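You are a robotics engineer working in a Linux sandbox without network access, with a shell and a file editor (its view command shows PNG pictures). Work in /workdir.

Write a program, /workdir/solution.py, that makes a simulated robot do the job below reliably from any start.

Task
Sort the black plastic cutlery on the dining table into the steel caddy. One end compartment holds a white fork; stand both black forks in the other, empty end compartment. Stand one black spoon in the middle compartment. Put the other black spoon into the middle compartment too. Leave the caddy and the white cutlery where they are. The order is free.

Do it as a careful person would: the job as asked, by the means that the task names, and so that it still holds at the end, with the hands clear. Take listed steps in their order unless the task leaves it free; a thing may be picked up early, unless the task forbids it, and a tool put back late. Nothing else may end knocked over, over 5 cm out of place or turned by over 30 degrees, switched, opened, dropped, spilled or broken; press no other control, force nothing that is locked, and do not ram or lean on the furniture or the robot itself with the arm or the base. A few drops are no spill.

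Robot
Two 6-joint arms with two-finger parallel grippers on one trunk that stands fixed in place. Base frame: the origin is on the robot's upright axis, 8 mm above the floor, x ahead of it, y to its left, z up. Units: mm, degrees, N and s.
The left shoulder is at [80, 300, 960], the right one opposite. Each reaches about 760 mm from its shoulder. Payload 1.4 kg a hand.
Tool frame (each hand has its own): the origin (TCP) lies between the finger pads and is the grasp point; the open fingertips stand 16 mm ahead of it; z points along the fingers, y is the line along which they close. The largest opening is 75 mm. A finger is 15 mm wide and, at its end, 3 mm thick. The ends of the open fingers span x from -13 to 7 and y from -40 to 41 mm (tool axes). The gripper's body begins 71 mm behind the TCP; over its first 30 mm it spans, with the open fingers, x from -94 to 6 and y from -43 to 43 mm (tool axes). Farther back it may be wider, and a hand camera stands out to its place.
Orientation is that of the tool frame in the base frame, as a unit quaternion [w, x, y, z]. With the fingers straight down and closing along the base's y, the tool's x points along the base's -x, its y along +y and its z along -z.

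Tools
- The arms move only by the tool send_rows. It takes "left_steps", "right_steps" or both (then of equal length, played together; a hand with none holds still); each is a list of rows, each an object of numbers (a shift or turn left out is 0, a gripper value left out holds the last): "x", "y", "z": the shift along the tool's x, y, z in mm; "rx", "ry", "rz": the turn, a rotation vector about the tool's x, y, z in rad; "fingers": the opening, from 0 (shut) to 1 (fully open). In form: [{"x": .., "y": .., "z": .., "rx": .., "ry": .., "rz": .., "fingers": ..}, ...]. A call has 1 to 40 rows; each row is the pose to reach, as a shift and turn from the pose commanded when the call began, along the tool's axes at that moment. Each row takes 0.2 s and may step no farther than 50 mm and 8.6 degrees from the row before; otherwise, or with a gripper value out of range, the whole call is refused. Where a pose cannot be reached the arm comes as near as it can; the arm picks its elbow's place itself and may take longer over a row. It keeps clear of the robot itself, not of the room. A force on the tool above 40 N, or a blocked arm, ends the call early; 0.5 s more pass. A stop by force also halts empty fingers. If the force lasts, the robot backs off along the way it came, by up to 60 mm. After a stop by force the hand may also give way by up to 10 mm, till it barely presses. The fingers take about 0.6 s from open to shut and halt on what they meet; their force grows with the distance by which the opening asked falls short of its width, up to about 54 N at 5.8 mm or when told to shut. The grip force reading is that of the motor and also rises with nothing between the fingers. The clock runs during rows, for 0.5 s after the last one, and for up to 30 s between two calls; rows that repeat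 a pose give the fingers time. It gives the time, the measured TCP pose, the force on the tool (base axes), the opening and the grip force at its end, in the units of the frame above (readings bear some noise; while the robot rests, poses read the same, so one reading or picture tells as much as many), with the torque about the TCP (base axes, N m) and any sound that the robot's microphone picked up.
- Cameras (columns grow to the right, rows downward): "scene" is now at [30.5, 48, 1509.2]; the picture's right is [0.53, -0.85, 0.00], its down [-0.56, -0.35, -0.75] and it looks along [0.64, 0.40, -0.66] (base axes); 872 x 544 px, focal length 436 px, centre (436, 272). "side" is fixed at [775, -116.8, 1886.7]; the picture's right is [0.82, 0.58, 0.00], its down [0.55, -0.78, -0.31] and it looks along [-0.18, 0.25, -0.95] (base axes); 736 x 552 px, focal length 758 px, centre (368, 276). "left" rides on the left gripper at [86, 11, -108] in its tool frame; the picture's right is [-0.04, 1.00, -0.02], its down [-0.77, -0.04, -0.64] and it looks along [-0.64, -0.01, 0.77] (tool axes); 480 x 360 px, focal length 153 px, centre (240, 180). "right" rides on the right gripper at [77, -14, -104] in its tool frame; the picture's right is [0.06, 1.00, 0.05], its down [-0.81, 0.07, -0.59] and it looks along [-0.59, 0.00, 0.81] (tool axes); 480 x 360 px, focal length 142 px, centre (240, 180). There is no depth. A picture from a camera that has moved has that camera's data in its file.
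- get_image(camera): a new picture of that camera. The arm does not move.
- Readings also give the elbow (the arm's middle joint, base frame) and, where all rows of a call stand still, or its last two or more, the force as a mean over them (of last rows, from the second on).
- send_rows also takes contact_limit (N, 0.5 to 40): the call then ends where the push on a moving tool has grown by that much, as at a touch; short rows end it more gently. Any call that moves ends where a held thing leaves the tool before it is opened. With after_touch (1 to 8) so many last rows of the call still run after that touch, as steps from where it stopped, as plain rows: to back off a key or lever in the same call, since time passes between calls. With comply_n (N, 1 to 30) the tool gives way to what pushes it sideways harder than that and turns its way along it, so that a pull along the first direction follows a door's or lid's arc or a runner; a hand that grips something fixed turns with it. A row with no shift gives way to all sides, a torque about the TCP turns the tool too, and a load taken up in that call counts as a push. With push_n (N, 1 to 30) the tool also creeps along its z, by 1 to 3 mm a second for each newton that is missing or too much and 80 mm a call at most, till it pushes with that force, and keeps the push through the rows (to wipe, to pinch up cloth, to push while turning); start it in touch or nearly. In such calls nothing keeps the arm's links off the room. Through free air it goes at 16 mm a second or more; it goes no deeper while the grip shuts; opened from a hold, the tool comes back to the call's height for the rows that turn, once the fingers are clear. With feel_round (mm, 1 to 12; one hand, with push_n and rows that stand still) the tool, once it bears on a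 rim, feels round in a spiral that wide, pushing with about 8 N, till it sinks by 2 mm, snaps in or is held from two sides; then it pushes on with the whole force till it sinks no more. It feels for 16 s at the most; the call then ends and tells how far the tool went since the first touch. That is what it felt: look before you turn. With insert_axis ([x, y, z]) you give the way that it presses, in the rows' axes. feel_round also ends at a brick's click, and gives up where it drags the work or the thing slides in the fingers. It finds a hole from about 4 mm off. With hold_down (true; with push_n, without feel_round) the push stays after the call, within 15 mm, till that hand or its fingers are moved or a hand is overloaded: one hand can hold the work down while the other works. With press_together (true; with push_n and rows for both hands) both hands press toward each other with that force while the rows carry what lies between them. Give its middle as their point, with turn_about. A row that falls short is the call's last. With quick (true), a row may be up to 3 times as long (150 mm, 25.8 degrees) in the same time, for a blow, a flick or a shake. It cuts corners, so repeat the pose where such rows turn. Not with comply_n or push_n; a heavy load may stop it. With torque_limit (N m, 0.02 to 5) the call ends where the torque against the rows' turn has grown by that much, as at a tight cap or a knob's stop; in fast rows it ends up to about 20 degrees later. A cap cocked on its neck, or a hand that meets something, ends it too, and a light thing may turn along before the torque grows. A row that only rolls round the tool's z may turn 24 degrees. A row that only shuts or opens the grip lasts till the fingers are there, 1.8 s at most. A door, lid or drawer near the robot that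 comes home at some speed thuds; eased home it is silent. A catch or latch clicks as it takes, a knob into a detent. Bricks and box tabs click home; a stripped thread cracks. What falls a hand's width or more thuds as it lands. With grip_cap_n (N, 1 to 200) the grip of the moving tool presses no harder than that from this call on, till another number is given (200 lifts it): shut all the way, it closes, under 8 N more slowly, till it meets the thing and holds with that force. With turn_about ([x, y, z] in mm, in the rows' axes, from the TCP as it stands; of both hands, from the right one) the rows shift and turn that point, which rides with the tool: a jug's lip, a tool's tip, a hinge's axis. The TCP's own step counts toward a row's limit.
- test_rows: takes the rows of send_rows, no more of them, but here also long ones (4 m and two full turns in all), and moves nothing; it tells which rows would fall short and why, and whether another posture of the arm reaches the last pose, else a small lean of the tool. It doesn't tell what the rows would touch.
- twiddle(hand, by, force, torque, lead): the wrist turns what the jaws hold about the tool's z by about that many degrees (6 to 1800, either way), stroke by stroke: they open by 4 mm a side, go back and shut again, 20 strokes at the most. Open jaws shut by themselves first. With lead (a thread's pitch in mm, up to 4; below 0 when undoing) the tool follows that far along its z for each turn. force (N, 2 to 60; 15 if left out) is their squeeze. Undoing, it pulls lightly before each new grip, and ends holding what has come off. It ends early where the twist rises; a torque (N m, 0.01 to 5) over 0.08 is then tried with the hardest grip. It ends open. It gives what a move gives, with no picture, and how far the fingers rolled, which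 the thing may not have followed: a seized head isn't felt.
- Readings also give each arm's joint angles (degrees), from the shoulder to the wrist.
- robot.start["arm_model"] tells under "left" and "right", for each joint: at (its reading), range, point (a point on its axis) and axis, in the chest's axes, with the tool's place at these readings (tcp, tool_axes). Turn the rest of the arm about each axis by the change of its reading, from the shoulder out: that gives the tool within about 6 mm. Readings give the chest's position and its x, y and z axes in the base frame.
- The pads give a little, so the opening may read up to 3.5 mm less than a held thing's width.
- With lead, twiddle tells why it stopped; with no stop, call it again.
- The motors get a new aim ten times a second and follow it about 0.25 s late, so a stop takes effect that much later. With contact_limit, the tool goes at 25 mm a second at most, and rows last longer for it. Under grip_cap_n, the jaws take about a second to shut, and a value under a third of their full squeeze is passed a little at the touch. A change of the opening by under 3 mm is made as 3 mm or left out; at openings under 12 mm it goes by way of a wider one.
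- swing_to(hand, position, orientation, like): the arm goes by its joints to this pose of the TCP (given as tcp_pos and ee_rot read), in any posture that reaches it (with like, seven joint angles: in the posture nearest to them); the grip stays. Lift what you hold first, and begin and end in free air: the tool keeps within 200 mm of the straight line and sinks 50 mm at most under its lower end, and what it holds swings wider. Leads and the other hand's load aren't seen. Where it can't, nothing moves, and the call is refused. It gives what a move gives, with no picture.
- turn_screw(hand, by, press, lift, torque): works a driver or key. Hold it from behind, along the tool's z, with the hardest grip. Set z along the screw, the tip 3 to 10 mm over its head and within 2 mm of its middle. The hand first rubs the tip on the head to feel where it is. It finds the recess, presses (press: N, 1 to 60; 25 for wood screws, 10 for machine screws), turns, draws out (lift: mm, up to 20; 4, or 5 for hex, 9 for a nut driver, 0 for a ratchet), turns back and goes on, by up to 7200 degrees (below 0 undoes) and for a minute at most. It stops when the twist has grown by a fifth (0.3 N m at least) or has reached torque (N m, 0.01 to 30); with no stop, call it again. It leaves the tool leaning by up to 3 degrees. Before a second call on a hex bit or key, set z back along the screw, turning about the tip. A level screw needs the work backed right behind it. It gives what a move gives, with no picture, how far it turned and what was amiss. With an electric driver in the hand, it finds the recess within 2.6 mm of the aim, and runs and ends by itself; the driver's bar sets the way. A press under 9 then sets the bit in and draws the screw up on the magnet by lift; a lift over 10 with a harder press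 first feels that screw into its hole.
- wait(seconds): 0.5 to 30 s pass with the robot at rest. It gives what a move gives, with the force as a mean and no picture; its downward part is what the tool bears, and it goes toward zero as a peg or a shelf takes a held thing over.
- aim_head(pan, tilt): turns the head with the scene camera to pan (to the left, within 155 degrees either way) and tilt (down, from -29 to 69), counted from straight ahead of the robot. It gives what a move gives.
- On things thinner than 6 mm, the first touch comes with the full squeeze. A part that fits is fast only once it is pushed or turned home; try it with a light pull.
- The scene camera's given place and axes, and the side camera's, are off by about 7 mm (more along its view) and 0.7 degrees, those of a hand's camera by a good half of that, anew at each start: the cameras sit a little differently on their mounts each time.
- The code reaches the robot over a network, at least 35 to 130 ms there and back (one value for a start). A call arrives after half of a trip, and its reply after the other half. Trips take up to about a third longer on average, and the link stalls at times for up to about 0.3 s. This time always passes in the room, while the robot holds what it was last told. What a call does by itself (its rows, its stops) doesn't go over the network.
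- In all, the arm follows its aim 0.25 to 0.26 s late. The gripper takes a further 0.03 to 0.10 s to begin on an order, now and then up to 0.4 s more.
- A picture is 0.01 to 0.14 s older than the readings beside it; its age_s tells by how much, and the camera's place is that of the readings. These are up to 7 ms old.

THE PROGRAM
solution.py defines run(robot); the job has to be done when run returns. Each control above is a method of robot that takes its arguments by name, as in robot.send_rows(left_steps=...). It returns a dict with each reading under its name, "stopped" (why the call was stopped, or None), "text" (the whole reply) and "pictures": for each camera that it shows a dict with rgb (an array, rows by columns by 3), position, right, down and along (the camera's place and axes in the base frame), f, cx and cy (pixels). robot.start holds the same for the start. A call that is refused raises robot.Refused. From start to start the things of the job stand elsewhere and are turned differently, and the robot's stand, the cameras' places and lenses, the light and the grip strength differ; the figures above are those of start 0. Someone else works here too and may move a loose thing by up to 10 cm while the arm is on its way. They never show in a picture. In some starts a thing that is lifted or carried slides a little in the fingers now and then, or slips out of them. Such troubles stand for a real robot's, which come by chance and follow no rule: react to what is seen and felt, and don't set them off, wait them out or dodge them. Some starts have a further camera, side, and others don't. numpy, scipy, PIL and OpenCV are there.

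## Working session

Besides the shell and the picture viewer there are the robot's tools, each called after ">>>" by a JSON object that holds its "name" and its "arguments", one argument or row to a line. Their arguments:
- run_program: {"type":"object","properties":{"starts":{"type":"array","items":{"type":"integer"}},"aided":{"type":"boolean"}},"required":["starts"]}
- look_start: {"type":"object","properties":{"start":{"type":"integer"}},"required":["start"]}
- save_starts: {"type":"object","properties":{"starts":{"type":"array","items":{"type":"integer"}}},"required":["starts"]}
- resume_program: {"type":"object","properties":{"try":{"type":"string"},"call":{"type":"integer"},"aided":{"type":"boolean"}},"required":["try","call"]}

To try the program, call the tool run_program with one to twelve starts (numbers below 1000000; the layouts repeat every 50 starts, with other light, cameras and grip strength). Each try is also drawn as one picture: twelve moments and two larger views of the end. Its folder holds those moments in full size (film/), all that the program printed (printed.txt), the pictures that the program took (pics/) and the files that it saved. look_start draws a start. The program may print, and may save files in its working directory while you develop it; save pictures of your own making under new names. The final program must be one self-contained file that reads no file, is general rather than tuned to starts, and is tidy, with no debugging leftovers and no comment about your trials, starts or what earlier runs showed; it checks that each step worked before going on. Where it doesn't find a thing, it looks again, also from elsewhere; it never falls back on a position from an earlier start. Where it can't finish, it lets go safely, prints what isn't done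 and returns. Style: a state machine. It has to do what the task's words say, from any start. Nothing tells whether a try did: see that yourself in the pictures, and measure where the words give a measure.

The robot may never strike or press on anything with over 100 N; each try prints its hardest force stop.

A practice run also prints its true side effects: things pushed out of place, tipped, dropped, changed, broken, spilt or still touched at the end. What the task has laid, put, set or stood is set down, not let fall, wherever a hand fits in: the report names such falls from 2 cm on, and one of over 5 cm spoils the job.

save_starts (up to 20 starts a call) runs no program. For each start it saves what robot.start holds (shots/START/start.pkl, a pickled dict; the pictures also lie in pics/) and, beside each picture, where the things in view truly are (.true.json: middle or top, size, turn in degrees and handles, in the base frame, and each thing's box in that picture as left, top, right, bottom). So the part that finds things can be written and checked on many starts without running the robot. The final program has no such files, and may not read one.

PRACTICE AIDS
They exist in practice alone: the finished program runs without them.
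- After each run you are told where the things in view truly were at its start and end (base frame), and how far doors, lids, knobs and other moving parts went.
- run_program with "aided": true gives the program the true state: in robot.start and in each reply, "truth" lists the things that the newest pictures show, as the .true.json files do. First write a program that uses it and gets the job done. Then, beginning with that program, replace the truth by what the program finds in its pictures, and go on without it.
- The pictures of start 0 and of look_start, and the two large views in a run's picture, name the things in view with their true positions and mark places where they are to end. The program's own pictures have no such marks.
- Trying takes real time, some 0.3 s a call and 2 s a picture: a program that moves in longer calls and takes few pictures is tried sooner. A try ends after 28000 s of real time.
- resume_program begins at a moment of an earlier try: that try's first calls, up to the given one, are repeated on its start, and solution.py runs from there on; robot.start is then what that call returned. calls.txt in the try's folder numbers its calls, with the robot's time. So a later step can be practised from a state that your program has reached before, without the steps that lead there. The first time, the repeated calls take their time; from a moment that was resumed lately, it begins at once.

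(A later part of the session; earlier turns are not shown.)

```bash
cd /workdir; cat > lib_dev.py <<'E'
import json,pickle,glob,os,numpy as np
def truth(s):
    out={}
    for f in glob.glob(f'shots/{s}/pics/*.true.json'):
        for t in json.load(open(f))['things']:
            out[(t['name'],tuple(t.get('centre',t.get('top'))))]=t
    return list(out.values())
def start(s): return pickle.load(open(f'shots/{s}/start.pkl','rb'))
E
python3 -c "
from lib_dev import *
for s in range(20):
    d=start(s); print(s,d['head pan, tilt'],d['pictures']['scene']['position'],d['pictures']['scene']['f'],list(d['pictures']),d['left_tcp_pos'],d['right_tcp_pos'])
    for t in sorted(truth(s),key=lambda t:t['name']): print('   ',t['name'],t.get('centre',t.get('top')),t['size'],t['yaw'],t.get('tilt'),t.get('foot_top_z'))
"
```

```text
0 [32.1, 41.2] [  30.5   48.  1509.2] 436.2 ['scene', 'right', 'left', 'side'] [396.5, 302.3, 884.9] [398.4, -300.0, 884.1]
    cutlery caddy [819.0, 170.0, 856.0] [180.0, 88.0, 122.0] -9.0 0 [795.0, 917.0]
    left caddy compartment [762.0, 179.0, 804.0] [53.0, 78.0] -9.0 None None
    middle caddy compartment [819.0, 170.0, 804.0] [53.0, 78.0] -9.0 None None
    plastic fork [664.0, 0.0, 800.0] [161.0, 24.0, 12.0] -31.0 0 [794.0, 806.0]
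    plastic fork [630.0, 155.0, 800.0] [161.0, 24.0, 12.0] 87.0 0 [794.0, 806.0]
    plastic fork [787.0, -119.0, 800.0] [161.0, 24.0, 12.0] 91.0 0 [794.0, 806.0]
    plastic spoon [770.0, 310.0, 800.0] [153.0, 34.0, 12.0] -164.0 0 [794.0, 807.0]
    plastic spoon [547.0, 365.0, 800.0] [153.0, 34.0, 12.0] 102.0 0 [794.0, 807.0]
1 [36.9, 53.4] [  16.9   47.1 1491.2] 397.4 ['scene', 'right', 'left', 'side'] [188.2, 627.6, 882.2] [395.8, -300.7, 883.9]
    cutlery caddy [512.0, 688.0, 864.0] [185.0, 91.0, 126.0] 70.0 0 [801.0, 927.0]
    left caddy compartment [491.0, 632.0, 810.0] [54.0, 81.0] 70.0 None None
    middle caddy compartment [512.0, 688.0, 810.0] [54.0, 81.0] 70.0 None None
    plastic fork [459.0, 394.0, 807.0] [166.0, 25.0, 12.0] 31.0 0 [801.0, 813.0]
    plastic fork [445.0, 495.0, 807.0] [166.0, 25.0, 12.0] 61.0 0 [801.0, 813.0]
    plastic fork [512.0, 753.0, 891.0] [166.0, 25.0, 12.0] 164.0 71 [810.0, 971.0]
    plastic spoon [292.0, 722.0, 807.0] [158.0, 35.0, 12.0] 26.0 0 [800.0, 813.0]
    plastic spoon [294.0, 543.0, 807.0] [158.0, 35.0, 12.0] 37.0 0 [800.0, 813.0]
    small flowered vase [166.0, 1020.0, 838.0] [76.0, 75.0, 112.0] 41.0 82 [793.0, 883.0]
2 [10.1, 37.6] [  45.5   16.3 1514.8] 369.8 ['scene', 'right', 'left', 'side'] [397.6, 300.5, 885.7] [397.5, -303.3, 884.4]
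    cutlery caddy [793.0, 103.0, 877.0] [193.0, 95.0, 131.0] 13.0 0 [811.0, 942.0]
    left caddy compartment [733.0, 90.0, 821.0] [57.0, 84.0] 13.0 None None
    middle caddy compartment [793.0, 103.0, 821.0] [57.0, 84.0] 13.0 None None
    plastic fork [632.0, -92.0, 817.0] [173.0, 26.0, 13.0] 74.0 0 [811.0, 824.0]
    plastic fork [543.0, 67.0, 817.0] [173.0, 26.0, 13.0] -144.0 0 [811.0, 824.0]
    plastic fork [773.0, -184.0, 817.0] [173.0, 26.0, 13.0] 93.0 0 [811.0, 824.0]
    plastic fork [790.0, -156.0, 815.0] [173.0, 26.0, 13.0] 96.0 175 [801.0, 830.0]
    plastic fork [806.0, -151.0, 823.0] [173.0, 26.0, 13.0] 68.0 3 [814.0, 831.0]
    plastic spoon [621.0, 226.0, 817.0] [165.0, 36.0, 13.0] -75.0 0 [810.0, 824.0]
    plastic spoon [503.0, 284.0, 817.0] [165.0, 36.0, 13.0] 65.0 0 [810.0, 824.0]
3 [-42.6, 45.9] [  17.5  -58.5 1501.9] 408.5 ['scene', 'right', 'left', 'side'] [397.2, 301.5, 884.7] [188.3, -627.1, 881.5]
    left caddy compartment [675.0, -446.0, 829.0] [56.0, 83.0] -52.0 None None
    middle caddy compartment [713.0, -495.0, 829.0] [56.0, 83.0] -52.0 None None
    plastic fork [444.0, -492.0, 825.0] [171.0, 26.0, 12.0] 89.0 0 [819.0, 832.0]
    plastic fork [476.0, -331.0, 825.0] [171.0, 26.0, 12.0] -48.0 0 [819.0, 832.0]
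    plastic fork [474.0, -701.0, 825.0] [171.0, 26.0, 12.0] 49.0 0 [819.0, 832.0]
    plastic fork [505.0, -694.0, 823.0] [171.0, 26.0, 12.0] 52.0 175 [809.0, 837.0]
    plastic fork [521.0, -701.0, 831.0] [171.0, 26.0, 12.0] 24.0 4 [822.0, 840.0]
    plastic fork [534.0, -709.0, 825.0] [171.0, 26.0, 12.0] 46.0 0 [819.0, 832.0]
    plastic fork [514.0, -782.0, 825.0] [171.0, 26.0, 12.0] 57.0 0 [819.0, 832.0]
    plastic fork [531.0, -803.0, 828.0] [171.0, 26.0, 12.0] 34.0 175 [815.0, 841.0]
    plastic fork [554.0, -801.0, 833.0] [171.0, 26.0, 12.0] 7.0 2 [824.0, 842.0]
    plastic fork [545.0, -823.0, 827.0] [171.0, 26.0, 12.0] 58.0 7 [818.0, 835.0]
    plastic spoon [772.0, -264.0, 825.0] [164.0, 36.0, 13.0] 101.0 0 [818.0, 832.0]
    plastic spoon [551.0, -250.0, 825.0] [164.0, 36.0, 13.0] -82.0 0 [818.0, 832.0]
    plastic spoon [503.0, -735.0, 831.0] [164.0, 36.0, 13.0] 25.0 170 [810.0, 851.0]
    plastic spoon [556.0, -734.0, 830.0] [164.0, 36.0, 13.0] 70.0 8 [817.0, 843.0]
4 [1.8, 61.6] [  22.7    2.1 1480.6] 428.8 ['scene', 'right', 'left', 'side'] [396.8, 301.3, 884.9] [396.9, -297.1, 884.2]
    cutlery caddy [548.0, -114.0, 800.0] [179.0, 88.0, 122.0] -15.0 0 [740.0, 861.0]
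    left caddy compartment [493.0, -99.0, 749.0] [53.0, 78.0] -15.0 None None
    middle caddy compartment [548.0, -114.0, 749.0] [53.0, 78.0] -15.0 None None
    plastic fork [274.0, -280.0, 745.0] [160.0, 24.0, 12.0] -105.0 0 [739.0, 751.0]
    plastic fork [362.0, -103.0, 745.0] [160.0, 24.0, 12.0] -139.0 0 [739.0, 751.0]
    plastic fork [502.0, -367.0, 745.0] [160.0, 24.0, 12.0] 86.0 0 [739.0, 751.0]
    plastic fork [521.0, -344.0, 743.0] [160.0, 24.0, 12.0] 89.0 175 [730.0, 757.0]
    plastic fork [536.0, -341.0, 751.0] [160.0, 24.0, 12.0] 61.0 2 [743.0, 758.0]
    plastic fork [549.0, -339.0, 745.0] [160.0, 24.0, 12.0] 83.0 0 [739.0, 751.0]
    plastic fork [575.0, -403.0, 745.0] [160.0, 24.0, 12.0] 94.0 0 [739.0, 751.0]
    plastic fork [599.0, -409.0, 748.0] [160.0, 24.0, 12.0] 71.0 174 [735.0, 762.0]
    plastic spoon [488.0, 116.0, 745.0] [153.0, 33.0, 12.0] -41.0 0 [739.0, 752.0]
    plastic spoon [308.0, 89.0, 745.0] [153.0, 33.0, 12.0] 133.0 0 [739.0, 752.0]
    plastic spoon [541.0, -375.0, 751.0] [153.0, 33.0, 12.0] 62.0 170 [732.0, 770.0]
    plastic spoon [579.0, -346.0, 750.0] [153.0, 33.0, 12.0] 107.0 7 [738.0, 761.0]
    plastic spoon [596.0, -303.0, 745.0] [153.0, 33.0, 12.0] 96.0 0 [739.0, 752.0]
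5 [28.3, 53.0] [  23.6   37.4 1491.6] 386.1 ['scene', 'right', 'left', 'side'] [397.0, 299.3, 885.3] [396.6, -300.3, 884.3]
    cutlery caddy [829.0, 207.0, 889.0] [201.0, 98.0, 136.0] 14.0 0 [820.0, 957.0]
    left caddy compartment [767.0, 192.0, 831.0] [59.0, 87.0] 14.0 None None
    middle caddy compartment [829.0, 207.0, 831.0] [59.0, 87.0] 14.0 None None
    plastic fork [611.0, -15.0, 827.0] [179.0, 27.0, 13.0] 37.0 0 [820.0, 833.0]
    plastic fork [631.0, 122.0, 827.0] [179.0, 27.0, 13.0] 16.0 0 [820.0, 833.0]
    plastic spoon [620.0, 256.0, 827.0] [171.0, 38.0, 13.0] 165.0 0 [820.0, 834.0]
    plastic spoon [568.0, 189.0, 827.0] [171.0, 38.0, 13.0] -15.0 0 [820.0, 834.0]
6 [-12.4, 60.7] [  22.2  -15.  1481.6] 399.0 ['scene', 'right', 'left', 'side'] [394.6, 300.1, 886.7] [396.0, -299.3, 884.4]
    left caddy compartment [506.0, -22.0, 738.0] [53.0, 79.0] -10.0 None None
    middle caddy compartment [563.0, -32.0, 738.0] [53.0, 79.0] -10.0 None None
    plastic fork [473.0, -179.0, 734.0] [162.0, 25.0, 12.0] -116.0 0 [728.0, 740.0]
    plastic fork [281.0, 7.0, 734.0] [162.0, 25.0, 12.0] 87.0 0 [728.0, 740.0]
    plastic fork [521.0, -298.0, 734.0] [162.0, 25.0, 12.0] 87.0 0 [728.0, 740.0]
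    plastic fork [540.0, -275.0, 732.0] [162.0, 25.0, 12.0] 89.0 175 [719.0, 746.0]
    plastic fork [555.0, -272.0, 740.0] [162.0, 25.0, 12.0] 61.0 1 [732.0, 747.0]
    plastic fork [568.0, -270.0, 734.0] [162.0, 25.0, 12.0] 83.0 0 [728.0, 740.0]
    plastic fork [594.0, -333.0, 734.0] [162.0, 25.0, 12.0] 94.0 0 [728.0, 740.0]
    plastic fork [618.0, -339.0, 738.0] [162.0, 25.0, 12.0] 72.0 175 [724.0, 751.0]
    plastic fork [632.0, -325.0, 741.0] [162.0, 25.0, 12.0] 45.0 2 [732.0, 750.0]
    plastic spoon [483.0, 137.0, 734.0] [155.0, 34.0, 12.0] 62.0 0 [728.0, 741.0]
    plastic spoon [371.0, 148.0, 734.0] [155.0, 34.0, 12.0] 96.0 0 [728.0, 741.0]
    plastic spoon [560.0, -306.0, 740.0] [155.0, 34.0, 12.0] 62.0 170 [721.0, 759.0]
    plastic spoon [598.0, -276.0, 738.0] [155.0, 34.0, 12.0] 108.0 7 [727.0, 750.0]
    plastic spoon [614.0, -234.0, 734.0] [155.0, 34.0, 12.0] 97.0 0 [728.0, 741.0]
7 [-3.6, 53.8] [  31.9   -4.9 1490.5] 397.4 ['scene', 'right', 'left', 'side'] [396.1, 302.7, 886.4] [397.9, -299.5, 885.5]
    cutlery caddy [598.0, 126.0, 809.0] [180.0, 88.0, 122.0] 0.0 0 [748.0, 870.0]
    left caddy compartment [540.0, 126.0, 757.0] [53.0, 78.0] 0.0 None None
    middle caddy compartment [598.0, 126.0, 757.0] [53.0, 78.0] 0.0 None None
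    plastic fork [460.0, -119.0, 753.0] [161.0, 24.0, 12.0] 31.0 0 [747.0, 759.0]
    plastic fork [479.0, 40.0, 753.0] [161.0, 24.0, 12.0] -89.0 0 [747.0, 759.0]
    plastic fork [589.0, -168.0, 753.0] [161.0, 24.0, 12.0] 98.0 0 [747.0, 759.0]
    plastic fork [603.0, -142.0, 751.0] [161.0, 24.0, 12.0] 101.0 175 [738.0, 765.0]
    plastic fork [618.0, -135.0, 759.0] [161.0, 24.0, 12.0] 72.0 2 [751.0, 766.0]
    plastic fork [655.0, 147.0, 834.0] [161.0, 24.0, 12.0] 91.0 69 [757.0, 912.0]
    plastic fork [630.0, -131.0, 753.0] [161.0, 24.0, 12.0] 95.0 0 [747.0, 759.0]
    plastic fork [668.0, -189.0, 753.0] [161.0, 24.0, 12.0] 106.0 0 [747.0, 759.0]
    plastic spoon [430.0, 302.0, 753.0] [154.0, 34.0, 12.0] -45.0 0 [747.0, 760.0]
    plastic spoon [327.0, 293.0, 753.0] [154.0, 34.0, 12.0] -90.0 0 [747.0, 760.0]
    plastic spoon [630.0, -168.0, 759.0] [154.0, 34.0, 12.0] 73.0 170 [740.0, 778.0]
    plastic spoon [661.0, -131.0, 758.0] [154.0, 34.0, 12.0] 119.0 7 [746.0, 769.0]
    small flowered vase [594.0, 529.0, 782.0] [70.0, 68.0, 103.0] -4.0 82 [740.0, 823.0]
8 [-16.9, 59.5] [  22.3  -20.7 1483.1] 355.7 ['scene', 'right', 'left', 'side'] [396.4, 301.1, 885.0] [397.5, -299.2, 884.0]
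    cutlery caddy [626.0, -118.0, 802.0] [192.0, 94.0, 131.0] -7.0 0 [737.0, 868.0]
    left caddy compartment [564.0, -111.0, 747.0] [56.0, 84.0] -7.0 None None
    plastic fork [459.0, -221.0, 743.0] [172.0, 26.0, 12.0] 145.0 0 [737.0, 750.0]
    plastic fork [387.0, -119.0, 743.0] [172.0, 26.0, 12.0] -19.0 0 [737.0, 750.0]
    plastic fork [555.0, -389.0, 743.0] [172.0, 26.0, 12.0] 86.0 0 [737.0, 750.0]
    plastic fork [575.0, -366.0, 741.0] [172.0, 26.0, 12.0] 87.0 175 [727.0, 755.0]
    plastic fork [590.0, -363.0, 749.0] [172.0, 26.0, 12.0] 60.0 1 [741.0, 756.0]
    plastic fork [603.0, -362.0, 743.0] [172.0, 26.0, 12.0] 82.0 0 [737.0, 750.0]
    plastic fork [628.0, -426.0, 743.0] [172.0, 26.0, 12.0] 93.0 0 [737.0, 750.0]
    plastic fork [649.0, -432.0, 747.0] [172.0, 26.0, 12.0] 74.0 175 [733.0, 761.0]
    plastic fork [667.0, -418.0, 751.0] [172.0, 26.0, 12.0] 44.0 3 [741.0, 760.0]
    plastic spoon [573.0, 65.0, 743.0] [164.0, 36.0, 13.0] -118.0 0 [736.0, 750.0]
    plastic spoon [426.0, 138.0, 743.0] [164.0, 36.0, 13.0] 112.0 0 [736.0, 750.0]
    plastic spoon [595.0, -398.0, 749.0] [164.0, 36.0, 13.0] 61.0 170 [729.0, 770.0]
    plastic spoon [633.0, -368.0, 748.0] [164.0, 36.0, 13.0] 107.0 5 [736.0, 759.0]
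    plastic spoon [650.0, -326.0, 743.0] [164.0, 36.0, 13.0] 96.0 0 [736.0, 750.0]
9 [-5.0, 53.6] [  32.1   -6.8 1490.8] 352.7 ['scene', 'right', 'left', 'side'] [398.5, 299.5, 886.1] [397.7, -303.3, 885.0]
    left caddy compartment [530.0, -18.0, 746.0] [53.0, 79.0] -10.0 None None
    middle caddy compartment [587.0, -29.0, 746.0] [53.0, 79.0] -10.0 None None
    plastic fork [363.0, -225.0, 742.0] [162.0, 25.0, 12.0] -15.0 0 [736.0, 748.0]
    plastic fork [360.0, -79.0, 742.0] [162.0, 25.0, 12.0] -4.0 0 [736.0, 748.0]
    plastic fork [547.0, -301.0, 742.0] [162.0, 25.0, 12.0] 88.0 0 [736.0, 748.0]
    plastic fork [565.0, -278.0, 740.0] [162.0, 25.0, 12.0] 90.0 175 [727.0, 754.0]
    plastic fork [581.0, -274.0, 747.0] [162.0, 25.0, 12.0] 62.0 1 [740.0, 755.0]
    plastic fork [594.0, -273.0, 742.0] [162.0, 25.0, 12.0] 84.0 0 [736.0, 748.0]
    plastic fork [620.0, -335.0, 742.0] [162.0, 25.0, 12.0] 95.0 0 [736.0, 748.0]
    plastic fork [644.0, -340.0, 745.0] [162.0, 25.0, 12.0] 73.0 175 [732.0, 759.0]
    plastic fork [658.0, -326.0, 749.0] [162.0, 25.0, 12.0] 46.0 2 [740.0, 758.0]
    plastic spoon [586.0, 106.0, 742.0] [155.0, 34.0, 12.0] -142.0 0 [736.0, 748.0]
    plastic spoon [374.0, 153.0, 742.0] [155.0, 34.0, 12.0] 73.0 0 [736.0, 748.0]
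    plastic spoon [586.0, -308.0, 748.0] [155.0, 34.0, 12.0] 63.0 170 [729.0, 767.0]
    plastic spoon [623.0, -278.0, 746.0] [155.0, 34.0, 12.0] 109.0 6 [735.0, 758.0]
    plastic spoon [639.0, -236.0, 742.0] [155.0, 34.0, 12.0] 98.0 0 [736.0, 748.0]
10 [15.4, 51.1] [  32.2   21.6 1494.3] 326.5 ['scene', 'right', 'left', 'side'] [399.3, 297.7, 885.8] [396.4, -299.4, 884.1]
    cutlery caddy [585.0, 98.0, 787.0] [188.0, 92.0, 128.0] 6.0 0 [723.0, 851.0]
    left caddy compartment [525.0, 91.0, 733.0] [55.0, 82.0] 6.0 None None
    middle caddy compartment [585.0, 98.0, 733.0] [55.0, 82.0] 6.0 None None
    plastic fork [347.0, -67.0, 729.0] [168.0, 26.0, 12.0] -135.0 0 [723.0, 735.0]
    plastic fork [381.0, 41.0, 729.0] [168.0, 26.0, 12.0] -12.0 0 [723.0, 735.0]
    plastic fork [577.0, -178.0, 729.0] [168.0, 26.0, 12.0] 99.0 0 [723.0, 735.0]
    plastic fork [592.0, -152.0, 727.0] [168.0, 26.0, 12.0] 101.0 175 [713.0, 741.0]
    plastic fork [605.0, -146.0, 735.0] [168.0, 26.0, 12.0] 73.0 1 [727.0, 742.0]
    plastic fork [638.0, 125.0, 813.0] [168.0, 26.0, 12.0] 97.0 69 [733.0, 894.0]
    plastic fork [617.0, -141.0, 729.0] [168.0, 26.0, 12.0] 95.0 0 [723.0, 735.0]
    plastic fork [655.0, -197.0, 729.0] [168.0, 26.0, 12.0] 106.0 0 [723.0, 735.0]
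    plastic spoon [412.0, 161.0, 729.0] [160.0, 35.0, 13.0] -98.0 0 [722.0, 736.0]
    plastic spoon [288.0, 219.0, 729.0] [160.0, 35.0, 13.0] 68.0 0 [722.0, 736.0]
    plastic spoon [617.0, -178.0, 735.0] [160.0, 35.0, 13.0] 74.0 170 [715.0, 755.0]
    plastic spoon [648.0, -141.0, 734.0] [160.0, 35.0, 13.0] 120.0 5 [722.0, 745.0]
    small flowered vase [573.0, 504.0, 756.0] [69.0, 67.0, 101.0] -4.0 82 [716.0, 797.0]
11 [15.9, 58.8] [  23.5   19.7 1483.9] 354.3 ['scene', 'right', 'left', 'side'] [398.3, 299.8, 886.0] [398.0, -299.9, 884.6]
    left caddy compartment [514.0, -24.0, 755.0] [50.0, 74.0] 5.0 None None
    middle caddy compartment [568.0, -19.0, 755.0] [50.0, 74.0] 5.0 None None
    plastic fork [370.0, -167.0, 751.0] [152.0, 23.0, 11.0] 133.0 0 [746.0, 757.0]
    plastic fork [371.0, -75.0, 751.0] [152.0, 23.0, 11.0] -6.0 0 [746.0, 757.0]
    plastic fork [515.0, -298.0, 751.0] [152.0, 23.0, 11.0] 86.0 0 [746.0, 757.0]
    plastic fork [534.0, -275.0, 749.0] [152.0, 23.0, 11.0] 88.0 175 [737.0, 762.0]
    plastic fork [550.0, -272.0, 756.0] [152.0, 23.0, 11.0] 60.0 4 [748.0, 764.0]
    plastic fork [563.0, -271.0, 751.0] [152.0, 23.0, 11.0] 82.0 0 [746.0, 757.0]
    plastic fork [588.0, -335.0, 751.0] [152.0, 23.0, 11.0] 93.0 0 [746.0, 757.0]
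    plastic fork [612.0, -341.0, 753.0] [152.0, 23.0, 11.0] 71.0 176 [742.0, 765.0]
    plastic fork [628.0, -328.0, 758.0] [152.0, 23.0, 11.0] 43.0 4 [750.0, 766.0]
    plastic spoon [480.0, 209.0, 751.0] [145.0, 32.0, 11.0] 102.0 0 [745.0, 757.0]
    plastic spoon [331.0, 146.0, 751.0] [145.0, 32.0, 11.0] -83.0 0 [745.0, 757.0]
    plastic spoon [554.0, -307.0, 755.0] [145.0, 32.0, 11.0] 61.0 169 [736.0, 775.0]
    plastic spoon [592.0, -277.0, 756.0] [145.0, 32.0, 11.0] 107.0 9 [744.0, 767.0]
    plastic spoon [610.0, -235.0, 751.0] [145.0, 32.0, 11.0] 96.0 0 [745.0, 757.0]
12 [19.0, 68.7] [   9.7   19.2 1472.6] 382.6 ['scene', 'right', 'left', 'side'] [301.4, 145.6, 1007.1] [259.6, -82.9, 1006.8]
    cutlery caddy [532.0, 33.0, 762.0] [163.0, 80.0, 111.0] -3.0 0 [706.0, 817.0]
    left caddy compartment [479.0, 36.0, 715.0] [48.0, 71.0] -3.0 None None
    middle caddy compartment [532.0, 33.0, 715.0] [48.0, 71.0] -3.0 None None
    plastic fork [347.0, -161.0, 711.0] [146.0, 22.0, 11.0] 40.0 0 [706.0, 717.0]
    plastic fork [299.0, -40.0, 711.0] [146.0, 22.0, 11.0] 15.0 0 [706.0, 717.0]
    plastic fork [586.0, 50.0, 785.0] [146.0, 22.0, 11.0] 91.0 70 [714.0, 855.0]
    plastic fork [507.0, -229.0, 710.0] [146.0, 22.0, 11.0] 93.0 175 [698.0, 722.0]
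    plastic fork [491.0, -252.0, 711.0] [146.0, 22.0, 11.0] 90.0 0 [706.0, 717.0]
    plastic fork [522.0, -224.0, 716.0] [146.0, 22.0, 11.0] 65.0 4 [708.0, 724.0]
    plastic fork [535.0, -222.0, 711.0] [146.0, 22.0, 11.0] 87.0 0 [706.0, 717.0]
    plastic spoon [347.0, 175.0, 711.0] [139.0, 31.0, 11.0] 78.0 0 [706.0, 717.0]
    plastic spoon [255.0, 242.0, 711.0] [139.0, 31.0, 11.0] -100.0 0 [706.0, 717.0]
    plastic spoon [529.0, -257.0, 716.0] [139.0, 31.0, 11.0] 66.0 169 [697.0, 734.0]
    plastic spoon [563.0, -226.0, 716.0] [139.0, 31.0, 11.0] 111.0 9 [704.0, 727.0]
    plastic spoon [576.0, -185.0, 711.0] [139.0, 31.0, 11.0] 100.0 0 [706.0, 717.0]
13 [-21.5, 52.1] [  28.5  -29.3 1493. ] 368.5 ['scene', 'right', 'left', 'side'] [399.3, 300.2, 885.2] [397.0, -299.3, 884.5]
    cutlery caddy [681.0, -523.0, 845.0] [175.0, 86.0, 119.0] -34.0 0 [785.0, 904.0]
    left caddy compartment [634.0, -491.0, 794.0] [51.0, 76.0] -34.0 None None
    middle caddy compartment [681.0, -523.0, 794.0] [51.0, 76.0] -34.0 None None
    plastic fork [453.0, -449.0, 791.0] [157.0, 24.0, 11.0] -68.0 0 [785.0, 797.0]
    plastic fork [508.0, -428.0, 791.0] [157.0, 24.0, 11.0] 134.0 0 [785.0, 797.0]
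    plastic fork [443.0, -677.0, 791.0] [157.0, 24.0, 11.0] 44.0 0 [785.0, 797.0]
    plastic fork [474.0, -673.0, 789.0] [157.0, 24.0, 11.0] 47.0 175 [776.0, 802.0]
    plastic fork [489.0, -682.0, 796.0] [157.0, 24.0, 11.0] 18.0 4 [788.0, 804.0]
    plastic fork [500.0, -690.0, 791.0] [157.0, 24.0, 11.0] 40.0 0 [785.0, 797.0]
    plastic fork [740.0, -537.0, 870.0] [157.0, 24.0, 11.0] 65.0 71 [794.0, 947.0]
    plastic spoon [764.0, -370.0, 791.0] [150.0, 33.0, 12.0] -155.0 0 [785.0, 797.0]
    plastic spoon [516.0, -241.0, 791.0] [150.0, 33.0, 12.0] -136.0 0 [785.0, 797.0]
    plastic spoon [468.0, -712.0, 795.0] [150.0, 33.0, 12.0] 19.0 169 [776.0, 815.0]
    plastic spoon [519.0, -716.0, 795.0] [150.0, 33.0, 12.0] 65.0 9 [783.0, 808.0]
    plastic spoon [562.0, -695.0, 791.0] [150.0, 33.0, 12.0] 54.0 0 [785.0, 797.0]
14 [-9.5, 68.8] [  12.    -9.8 1472.6] 395.9 ['scene', 'right', 'left', 'side'] [397.2, 296.8, 885.1] [396.7, -299.6, 884.2]
    cutlery caddy [535.0, 103.0, 787.0] [182.0, 89.0, 124.0] 7.0 0 [725.0, 848.0]
    left caddy compartment [477.0, 96.0, 734.0] [53.0, 79.0] 7.0 None None
    middle caddy compartment [535.0, 103.0, 734.0] [53.0, 79.0] 7.0 None None
    plastic fork [342.0, -114.0, 731.0] [163.0, 25.0, 12.0] -49.0 0 [725.0, 737.0]
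    plastic fork [350.0, 68.0, 731.0] [163.0, 25.0, 12.0] -91.0 0 [725.0, 737.0]
    plastic fork [529.0, -169.0, 731.0] [163.0, 25.0, 12.0] 99.0 0 [725.0, 737.0]
    plastic fork [542.0, -144.0, 729.0] [163.0, 25.0, 12.0] 101.0 175 [715.0, 742.0]
    plastic fork [587.0, 130.0, 812.0] [163.0, 25.0, 12.0] 97.0 69 [734.0, 890.0]
    plastic fork [556.0, -138.0, 736.0] [163.0, 25.0, 12.0] 73.0 1 [729.0, 743.0]
    plastic fork [606.0, -188.0, 731.0] [163.0, 25.0, 12.0] 107.0 0 [725.0, 737.0]
    plastic fork [568.0, -133.0, 731.0] [163.0, 25.0, 12.0] 96.0 0 [725.0, 737.0]
    plastic fork [630.0, -189.0, 734.0] [163.0, 25.0, 12.0] 84.0 175 [721.0, 747.0]
    plastic spoon [409.0, 321.0, 731.0] [155.0, 34.0, 12.0] -171.0 0 [724.0, 737.0]
    plastic spoon [270.0, 239.0, 731.0] [155.0, 34.0, 12.0] 138.0 0 [724.0, 737.0]
    plastic spoon [568.0, -169.0, 736.0] [155.0, 34.0, 12.0] 74.0 170 [717.0, 755.0]
    small flowered vase [521.0, 504.0, 758.0] [68.0, 66.0, 99.0] -3.0 82 [718.0, 797.0]
15 [12.3, 40.1] [  43.1   19.4 1510.9] 330.6 ['scene', 'right', 'left', 'side'] [393.3, 299.5, 891.0] [397.5, -303.4, 884.5]
    left caddy compartment [717.0, 70.0, 789.0] [55.0, 82.0] -3.0 None None
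    middle caddy compartment [777.0, 67.0, 789.0] [55.0, 82.0] -3.0 None None
    plastic fork [551.0, -169.0, 786.0] [169.0, 26.0, 12.0] 20.0 0 [780.0, 792.0]
    plastic fork [535.0, 58.0, 786.0] [169.0, 26.0, 12.0] 13.0 0 [780.0, 792.0]
    plastic fork [728.0, -239.0, 786.0] [169.0, 26.0, 12.0] 89.0 0 [780.0, 792.0]
    plastic fork [747.0, -214.0, 784.0] [169.0, 26.0, 12.0] 91.0 175 [770.0, 798.0]
    plastic fork [764.0, -210.0, 791.0] [169.0, 26.0, 12.0] 63.0 4 [783.0, 800.0]
    plastic fork [778.0, -208.0, 786.0] [169.0, 26.0, 12.0] 85.0 0 [780.0, 792.0]
    plastic fork [807.0, -275.0, 786.0] [169.0, 26.0, 12.0] 96.0 0 [780.0, 792.0]
    plastic fork [834.0, -280.0, 789.0] [169.0, 26.0, 12.0] 73.0 174 [774.0, 804.0]
    plastic spoon [655.0, 306.0, 786.0] [161.0, 35.0, 13.0] -120.0 0 [779.0, 792.0]
    plastic spoon [470.0, 276.0, 786.0] [161.0, 35.0, 13.0] -96.0 0 [779.0, 792.0]
    plastic spoon [770.0, -247.0, 791.0] [161.0, 35.0, 13.0] 64.0 170 [771.0, 811.0]
    plastic spoon [810.0, -213.0, 790.0] [161.0, 35.0, 13.0] 110.0 8 [778.0, 803.0]
16 [-27.3, 40.6] [  34.7  -41.6 1510.2] 413.7 ['scene', 'right', 'left', 'side'] [397.0, 302.9, 886.0] [188.3, -626.9, 882.1]
    left caddy compartment [569.0, -552.0, 806.0] [57.0, 85.0] -51.0 None None
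    middle caddy compartment [609.0, -601.0, 806.0] [57.0, 85.0] -51.0 None None
    plastic fork [361.0, -591.0, 802.0] [175.0, 27.0, 13.0] 130.0 0 [796.0, 809.0]
    plastic fork [461.0, -483.0, 802.0] [175.0, 27.0, 13.0] -1.0 0 [796.0, 809.0]
    plastic fork [352.0, -756.0, 802.0] [175.0, 27.0, 13.0] 41.0 0 [796.0, 809.0]
    plastic fork [384.0, -753.0, 800.0] [175.0, 27.0, 13.0] 44.0 175 [785.0, 815.0]
    plastic fork [398.0, -762.0, 808.0] [175.0, 27.0, 13.0] 16.0 1 [800.0, 816.0]
    plastic fork [409.0, -771.0, 802.0] [175.0, 27.0, 13.0] 38.0 0 [796.0, 809.0]
    plastic fork [380.0, -838.0, 802.0] [175.0, 27.0, 13.0] 49.0 0 [796.0, 809.0]
    plastic fork [394.0, -861.0, 806.0] [175.0, 27.0, 13.0] 26.0 175 [791.0, 820.0]
    plastic fork [415.0, -861.0, 810.0] [175.0, 27.0, 13.0] 0.0 2 [800.0, 819.0]
    plastic spoon [675.0, -363.0, 802.0] [167.0, 37.0, 13.0] 105.0 0 [795.0, 809.0]
    plastic spoon [514.0, -301.0, 802.0] [167.0, 37.0, 13.0] -137.0 0 [795.0, 809.0]
    plastic spoon [376.0, -792.0, 808.0] [167.0, 37.0, 13.0] 17.0 170 [787.0, 829.0]
    plastic spoon [427.0, -798.0, 807.0] [167.0, 37.0, 13.0] 62.0 7 [794.0, 819.0]
    plastic spoon [471.0, -778.0, 802.0] [167.0, 37.0, 13.0] 52.0 0 [795.0, 809.0]
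17 [-13.0, 57.1] [  26.4  -16.8 1486.2] 412.2 ['scene', 'right', 'left', 'side'] [266.2, 55.5, 1014.8] [284.1, -175.0, 1013.7]
    cutlery caddy [538.0, -73.0, 765.0] [172.0, 84.0, 117.0] 10.0 0 [706.0, 824.0]
    left caddy compartment [484.0, -82.0, 715.0] [51.0, 75.0] 10.0 None None
    middle caddy compartment [538.0, -73.0, 715.0] [51.0, 75.0] 10.0 None None
    plastic fork [356.0, -293.0, 712.0] [154.0, 23.0, 11.0] -97.0 0 [706.0, 718.0]
    plastic fork [360.0, -118.0, 712.0] [154.0, 23.0, 11.0] 147.0 0 [706.0, 718.0]
    plastic fork [588.0, -44.0, 789.0] [154.0, 23.0, 11.0] 101.0 69 [715.0, 863.0]
    plastic fork [502.0, -352.0, 712.0] [154.0, 23.0, 11.0] 87.0 0 [706.0, 718.0]
    plastic fork [519.0, -330.0, 710.0] [154.0, 23.0, 11.0] 90.0 175 [697.0, 723.0]
    plastic fork [534.0, -326.0, 717.0] [154.0, 23.0, 11.0] 62.0 2 [710.0, 724.0]
    plastic fork [547.0, -325.0, 712.0] [154.0, 23.0, 11.0] 84.0 0 [706.0, 718.0]
    plastic spoon [520.0, 35.0, 712.0] [147.0, 32.0, 12.0] -5.0 0 [706.0, 718.0]
    plastic spoon [356.0, 70.0, 712.0] [147.0, 32.0, 12.0] -104.0 0 [706.0, 718.0]
    plastic spoon [539.0, -359.0, 717.0] [147.0, 32.0, 12.0] 63.0 170 [699.0, 735.0]
    plastic spoon [575.0, -330.0, 716.0] [147.0, 32.0, 12.0] 108.0 7 [705.0, 727.0]
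    plastic spoon [590.0, -290.0, 712.0] [147.0, 32.0, 12.0] 98.0 0 [706.0, 718.0]
18 [28.5, 53.1] [  23.4   37.7 1491.6] 349.1 ['scene', 'right', 'left', 'side'] [395.6, 299.8, 886.2] [397.5, -303.0, 884.5]
    cutlery caddy [784.0, 246.0, 846.0] [176.0, 86.0, 120.0] 0.0 0 [787.0, 906.0]
    left caddy compartment [728.0, 247.0, 796.0] [52.0, 77.0] 0.0 None None
    middle caddy compartment [784.0, 246.0, 796.0] [52.0, 77.0] 0.0 None None
    plastic fork [614.0, 54.0, 792.0] [158.0, 24.0, 11.0] -110.0 0 [786.0, 798.0]
    plastic fork [617.0, 176.0, 792.0] [158.0, 24.0, 11.0] 145.0 0 [786.0, 798.0]
    plastic fork [842.0, 268.0, 872.0] [158.0, 24.0, 11.0] 97.0 71 [795.0, 949.0]
    plastic spoon [681.0, 417.0, 792.0] [151.0, 33.0, 12.0] 95.0 0 [786.0, 798.0]
    plastic spoon [494.0, 317.0, 792.0] [151.0, 33.0, 12.0] -68.0 0 [786.0, 798.0]
19 [15.5, 63.5] [  17.8   17.6 1478.3] 341.3 ['scene', 'right', 'left', 'side'] [291.8, 160.6, 1010.1] [307.5, -130.3, 1010.1]
    cutlery caddy [593.0, 4.0, 763.0] [168.0, 82.0, 114.0] 12.0 0 [706.0, 820.0]
    left caddy compartment [541.0, -7.0, 715.0] [49.0, 73.0] 12.0 None None
    middle caddy compartment [593.0, 4.0, 715.0] [49.0, 73.0] 12.0 None None
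    plastic fork [391.0, -223.0, 711.0] [150.0, 23.0, 11.0] 50.0 0 [706.0, 717.0]
    plastic fork [389.0, -72.0, 711.0] [150.0, 23.0, 11.0] 180.0 0 [706.0, 717.0]
    plastic fork [531.0, -282.0, 711.0] [150.0, 23.0, 11.0] 87.0 0 [706.0, 717.0]
    plastic fork [549.0, -260.0, 709.0] [150.0, 23.0, 11.0] 90.0 175 [697.0, 722.0]
    plastic fork [564.0, -257.0, 716.0] [150.0, 23.0, 11.0] 62.0 4 [708.0, 724.0]
    plastic fork [576.0, -255.0, 711.0] [150.0, 23.0, 11.0] 84.0 0 [706.0, 717.0]
    plastic fork [640.0, 34.0, 787.0] [150.0, 23.0, 11.0] 108.0 69 [714.0, 859.0]
    plastic spoon [543.0, 126.0, 711.0] [143.0, 31.0, 11.0] 68.0 0 [705.0, 717.0]
    plastic spoon [352.0, 201.0, 711.0] [143.0, 31.0, 11.0] -92.0 0 [705.0, 717.0]
    plastic spoon [569.0, -289.0, 716.0] [143.0, 31.0, 11.0] 63.0 170 [698.0, 734.0]
    plastic spoon [605.0, -260.0, 715.0] [143.0, 31.0, 11.0] 108.0 8 [704.0, 726.0]
    plastic spoon [620.0, -220.0, 711.0] [143.0, 31.0, 11.0] 97.0 0 [705.0, 717.0]
```

```bash
cd /workdir; mkdir -p tmp; python3 -c "
from lib_dev import *
import cv2
for k,ss in enumerate([range(0,6),range(6,12),range(12,18),range(18,24),range(24,30)]):
    ims=[start(s)['pictures']['scene']['rgb'][:,:,::-1].copy() for s in ss]
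    for s,i in zip(ss,ims): cv2.putText(i,str(s),(10,30),0,1,(0,255,255),2)
    cv2.imwrite(f'tmp/m{k}.png',np.vstack([np.hstack(ims[i:i+2]) for i in (0,2,4)]))
for s in range(20,30):
    d=start(s); print(s,d['head pan, tilt'],d['pictures']['scene']['position'],d['pictures']['scene']['f'],list(d['pictures']),d['left_tcp_pos'],d['right_tcp_pos'])
    for t in sorted(truth(s),key=lambda t:t['name']):
        if 'middle' in t['name']: print('   ',t['name'],t.get('centre',t.get('top')),t['size'],t['yaw'],t.get('tilt'),t.get('foot_top_z'))
"
```

```text
20 [22.7, 53.6] [  26.3   30.2 1490.9] 361.9 ['scene', 'right', 'left', 'side'] [396.6, 299.1, 884.7] [396.4, -299.5, 883.8]
    middle caddy compartment [805.0, 130.0, 815.0] [57.0, 85.0] -14.0 None None
21 [22.6, 55.9] [  24.    29.  1487.7] 381.1 ['scene', 'right', 'left', 'side'] [299.6, 146.2, 1028.7] [252.1, -107.8, 1029.6]
    middle caddy compartment [597.0, 48.0, 735.0] [49.0, 72.0] 7.0 None None
22 [11.8, 67.9] [  12.7   12.2 1473.4] 381.2 ['scene', 'right', 'left', 'side'] [304.6, 130.3, 992.8] [305.6, -131.5, 992.9]
    middle caddy compartment [536.0, -5.0, 701.0] [48.0, 71.0] 0.0 None None
23 [1.5, 61.8] [  22.3    1.8 1480.3] 420.2 ['scene', 'right', 'left', 'side'] [397.3, 303.1, 885.2] [397.8, -299.4, 884.5]
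    middle caddy compartment [607.0, 19.0, 750.0] [56.0, 83.0] 5.0 None None
24 [29.2, 37.3] [  35.3   45.6 1515.3] 361.3 ['scene', 'right', 'left', 'side'] [397.7, 301.5, 897.4] [397.5, -299.4, 884.0]
    middle caddy compartment [540.0, 654.0, 817.0] [55.0, 81.0] 56.0 None None
25 [-6.3, 55.9] [  29.3   -8.4 1487.8] 393.3 ['scene', 'right', 'left', 'side'] [264.2, 64.5, 1018.4] [303.4, -136.9, 1018.1]
    middle caddy compartment [583.0, -56.0, 715.0] [53.0, 78.0] 13.0 None None
26 [-22.8, 41.1] [  37.4  -35.1 1509.4] 427.9 ['scene', 'right', 'left', 'side'] [399.5, 302.6, 885.6] [396.4, -300.7, 884.2]
    middle caddy compartment [777.0, -212.0, 807.0] [55.0, 82.0] -22.0 None None
27 [9.3, 61.9] [  21.4   11.  1480.2] 409.2 ['scene', 'right', 'left', 'side'] [262.4, 77.0, 1006.8] [279.9, -180.6, 1006.0]
    middle caddy compartment [601.0, -78.0, 711.0] [49.0, 73.0] -3.0 None None
28 [-16.4, 60.1] [  21.7  -20.  1482.3] 407.9 ['scene', 'right', 'left', 'side'] [306.2, 299.8, 1031.6] [287.3, -165.6, 1031.6]
    middle caddy compartment [567.0, -87.0, 732.0] [52.0, 77.0] -24.0 None None
29 [0.3, 53.3] [3.2700e+01 5.0000e-01 1.4913e+03] 328.9 ['scene', 'right', 'left', 'side'] [398.7, 297.4, 886.0] [397.3, -299.4, 884.2]
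    middle caddy compartment [824.0, 157.0, 793.0] [56.0, 82.0] 7.0 None None
```

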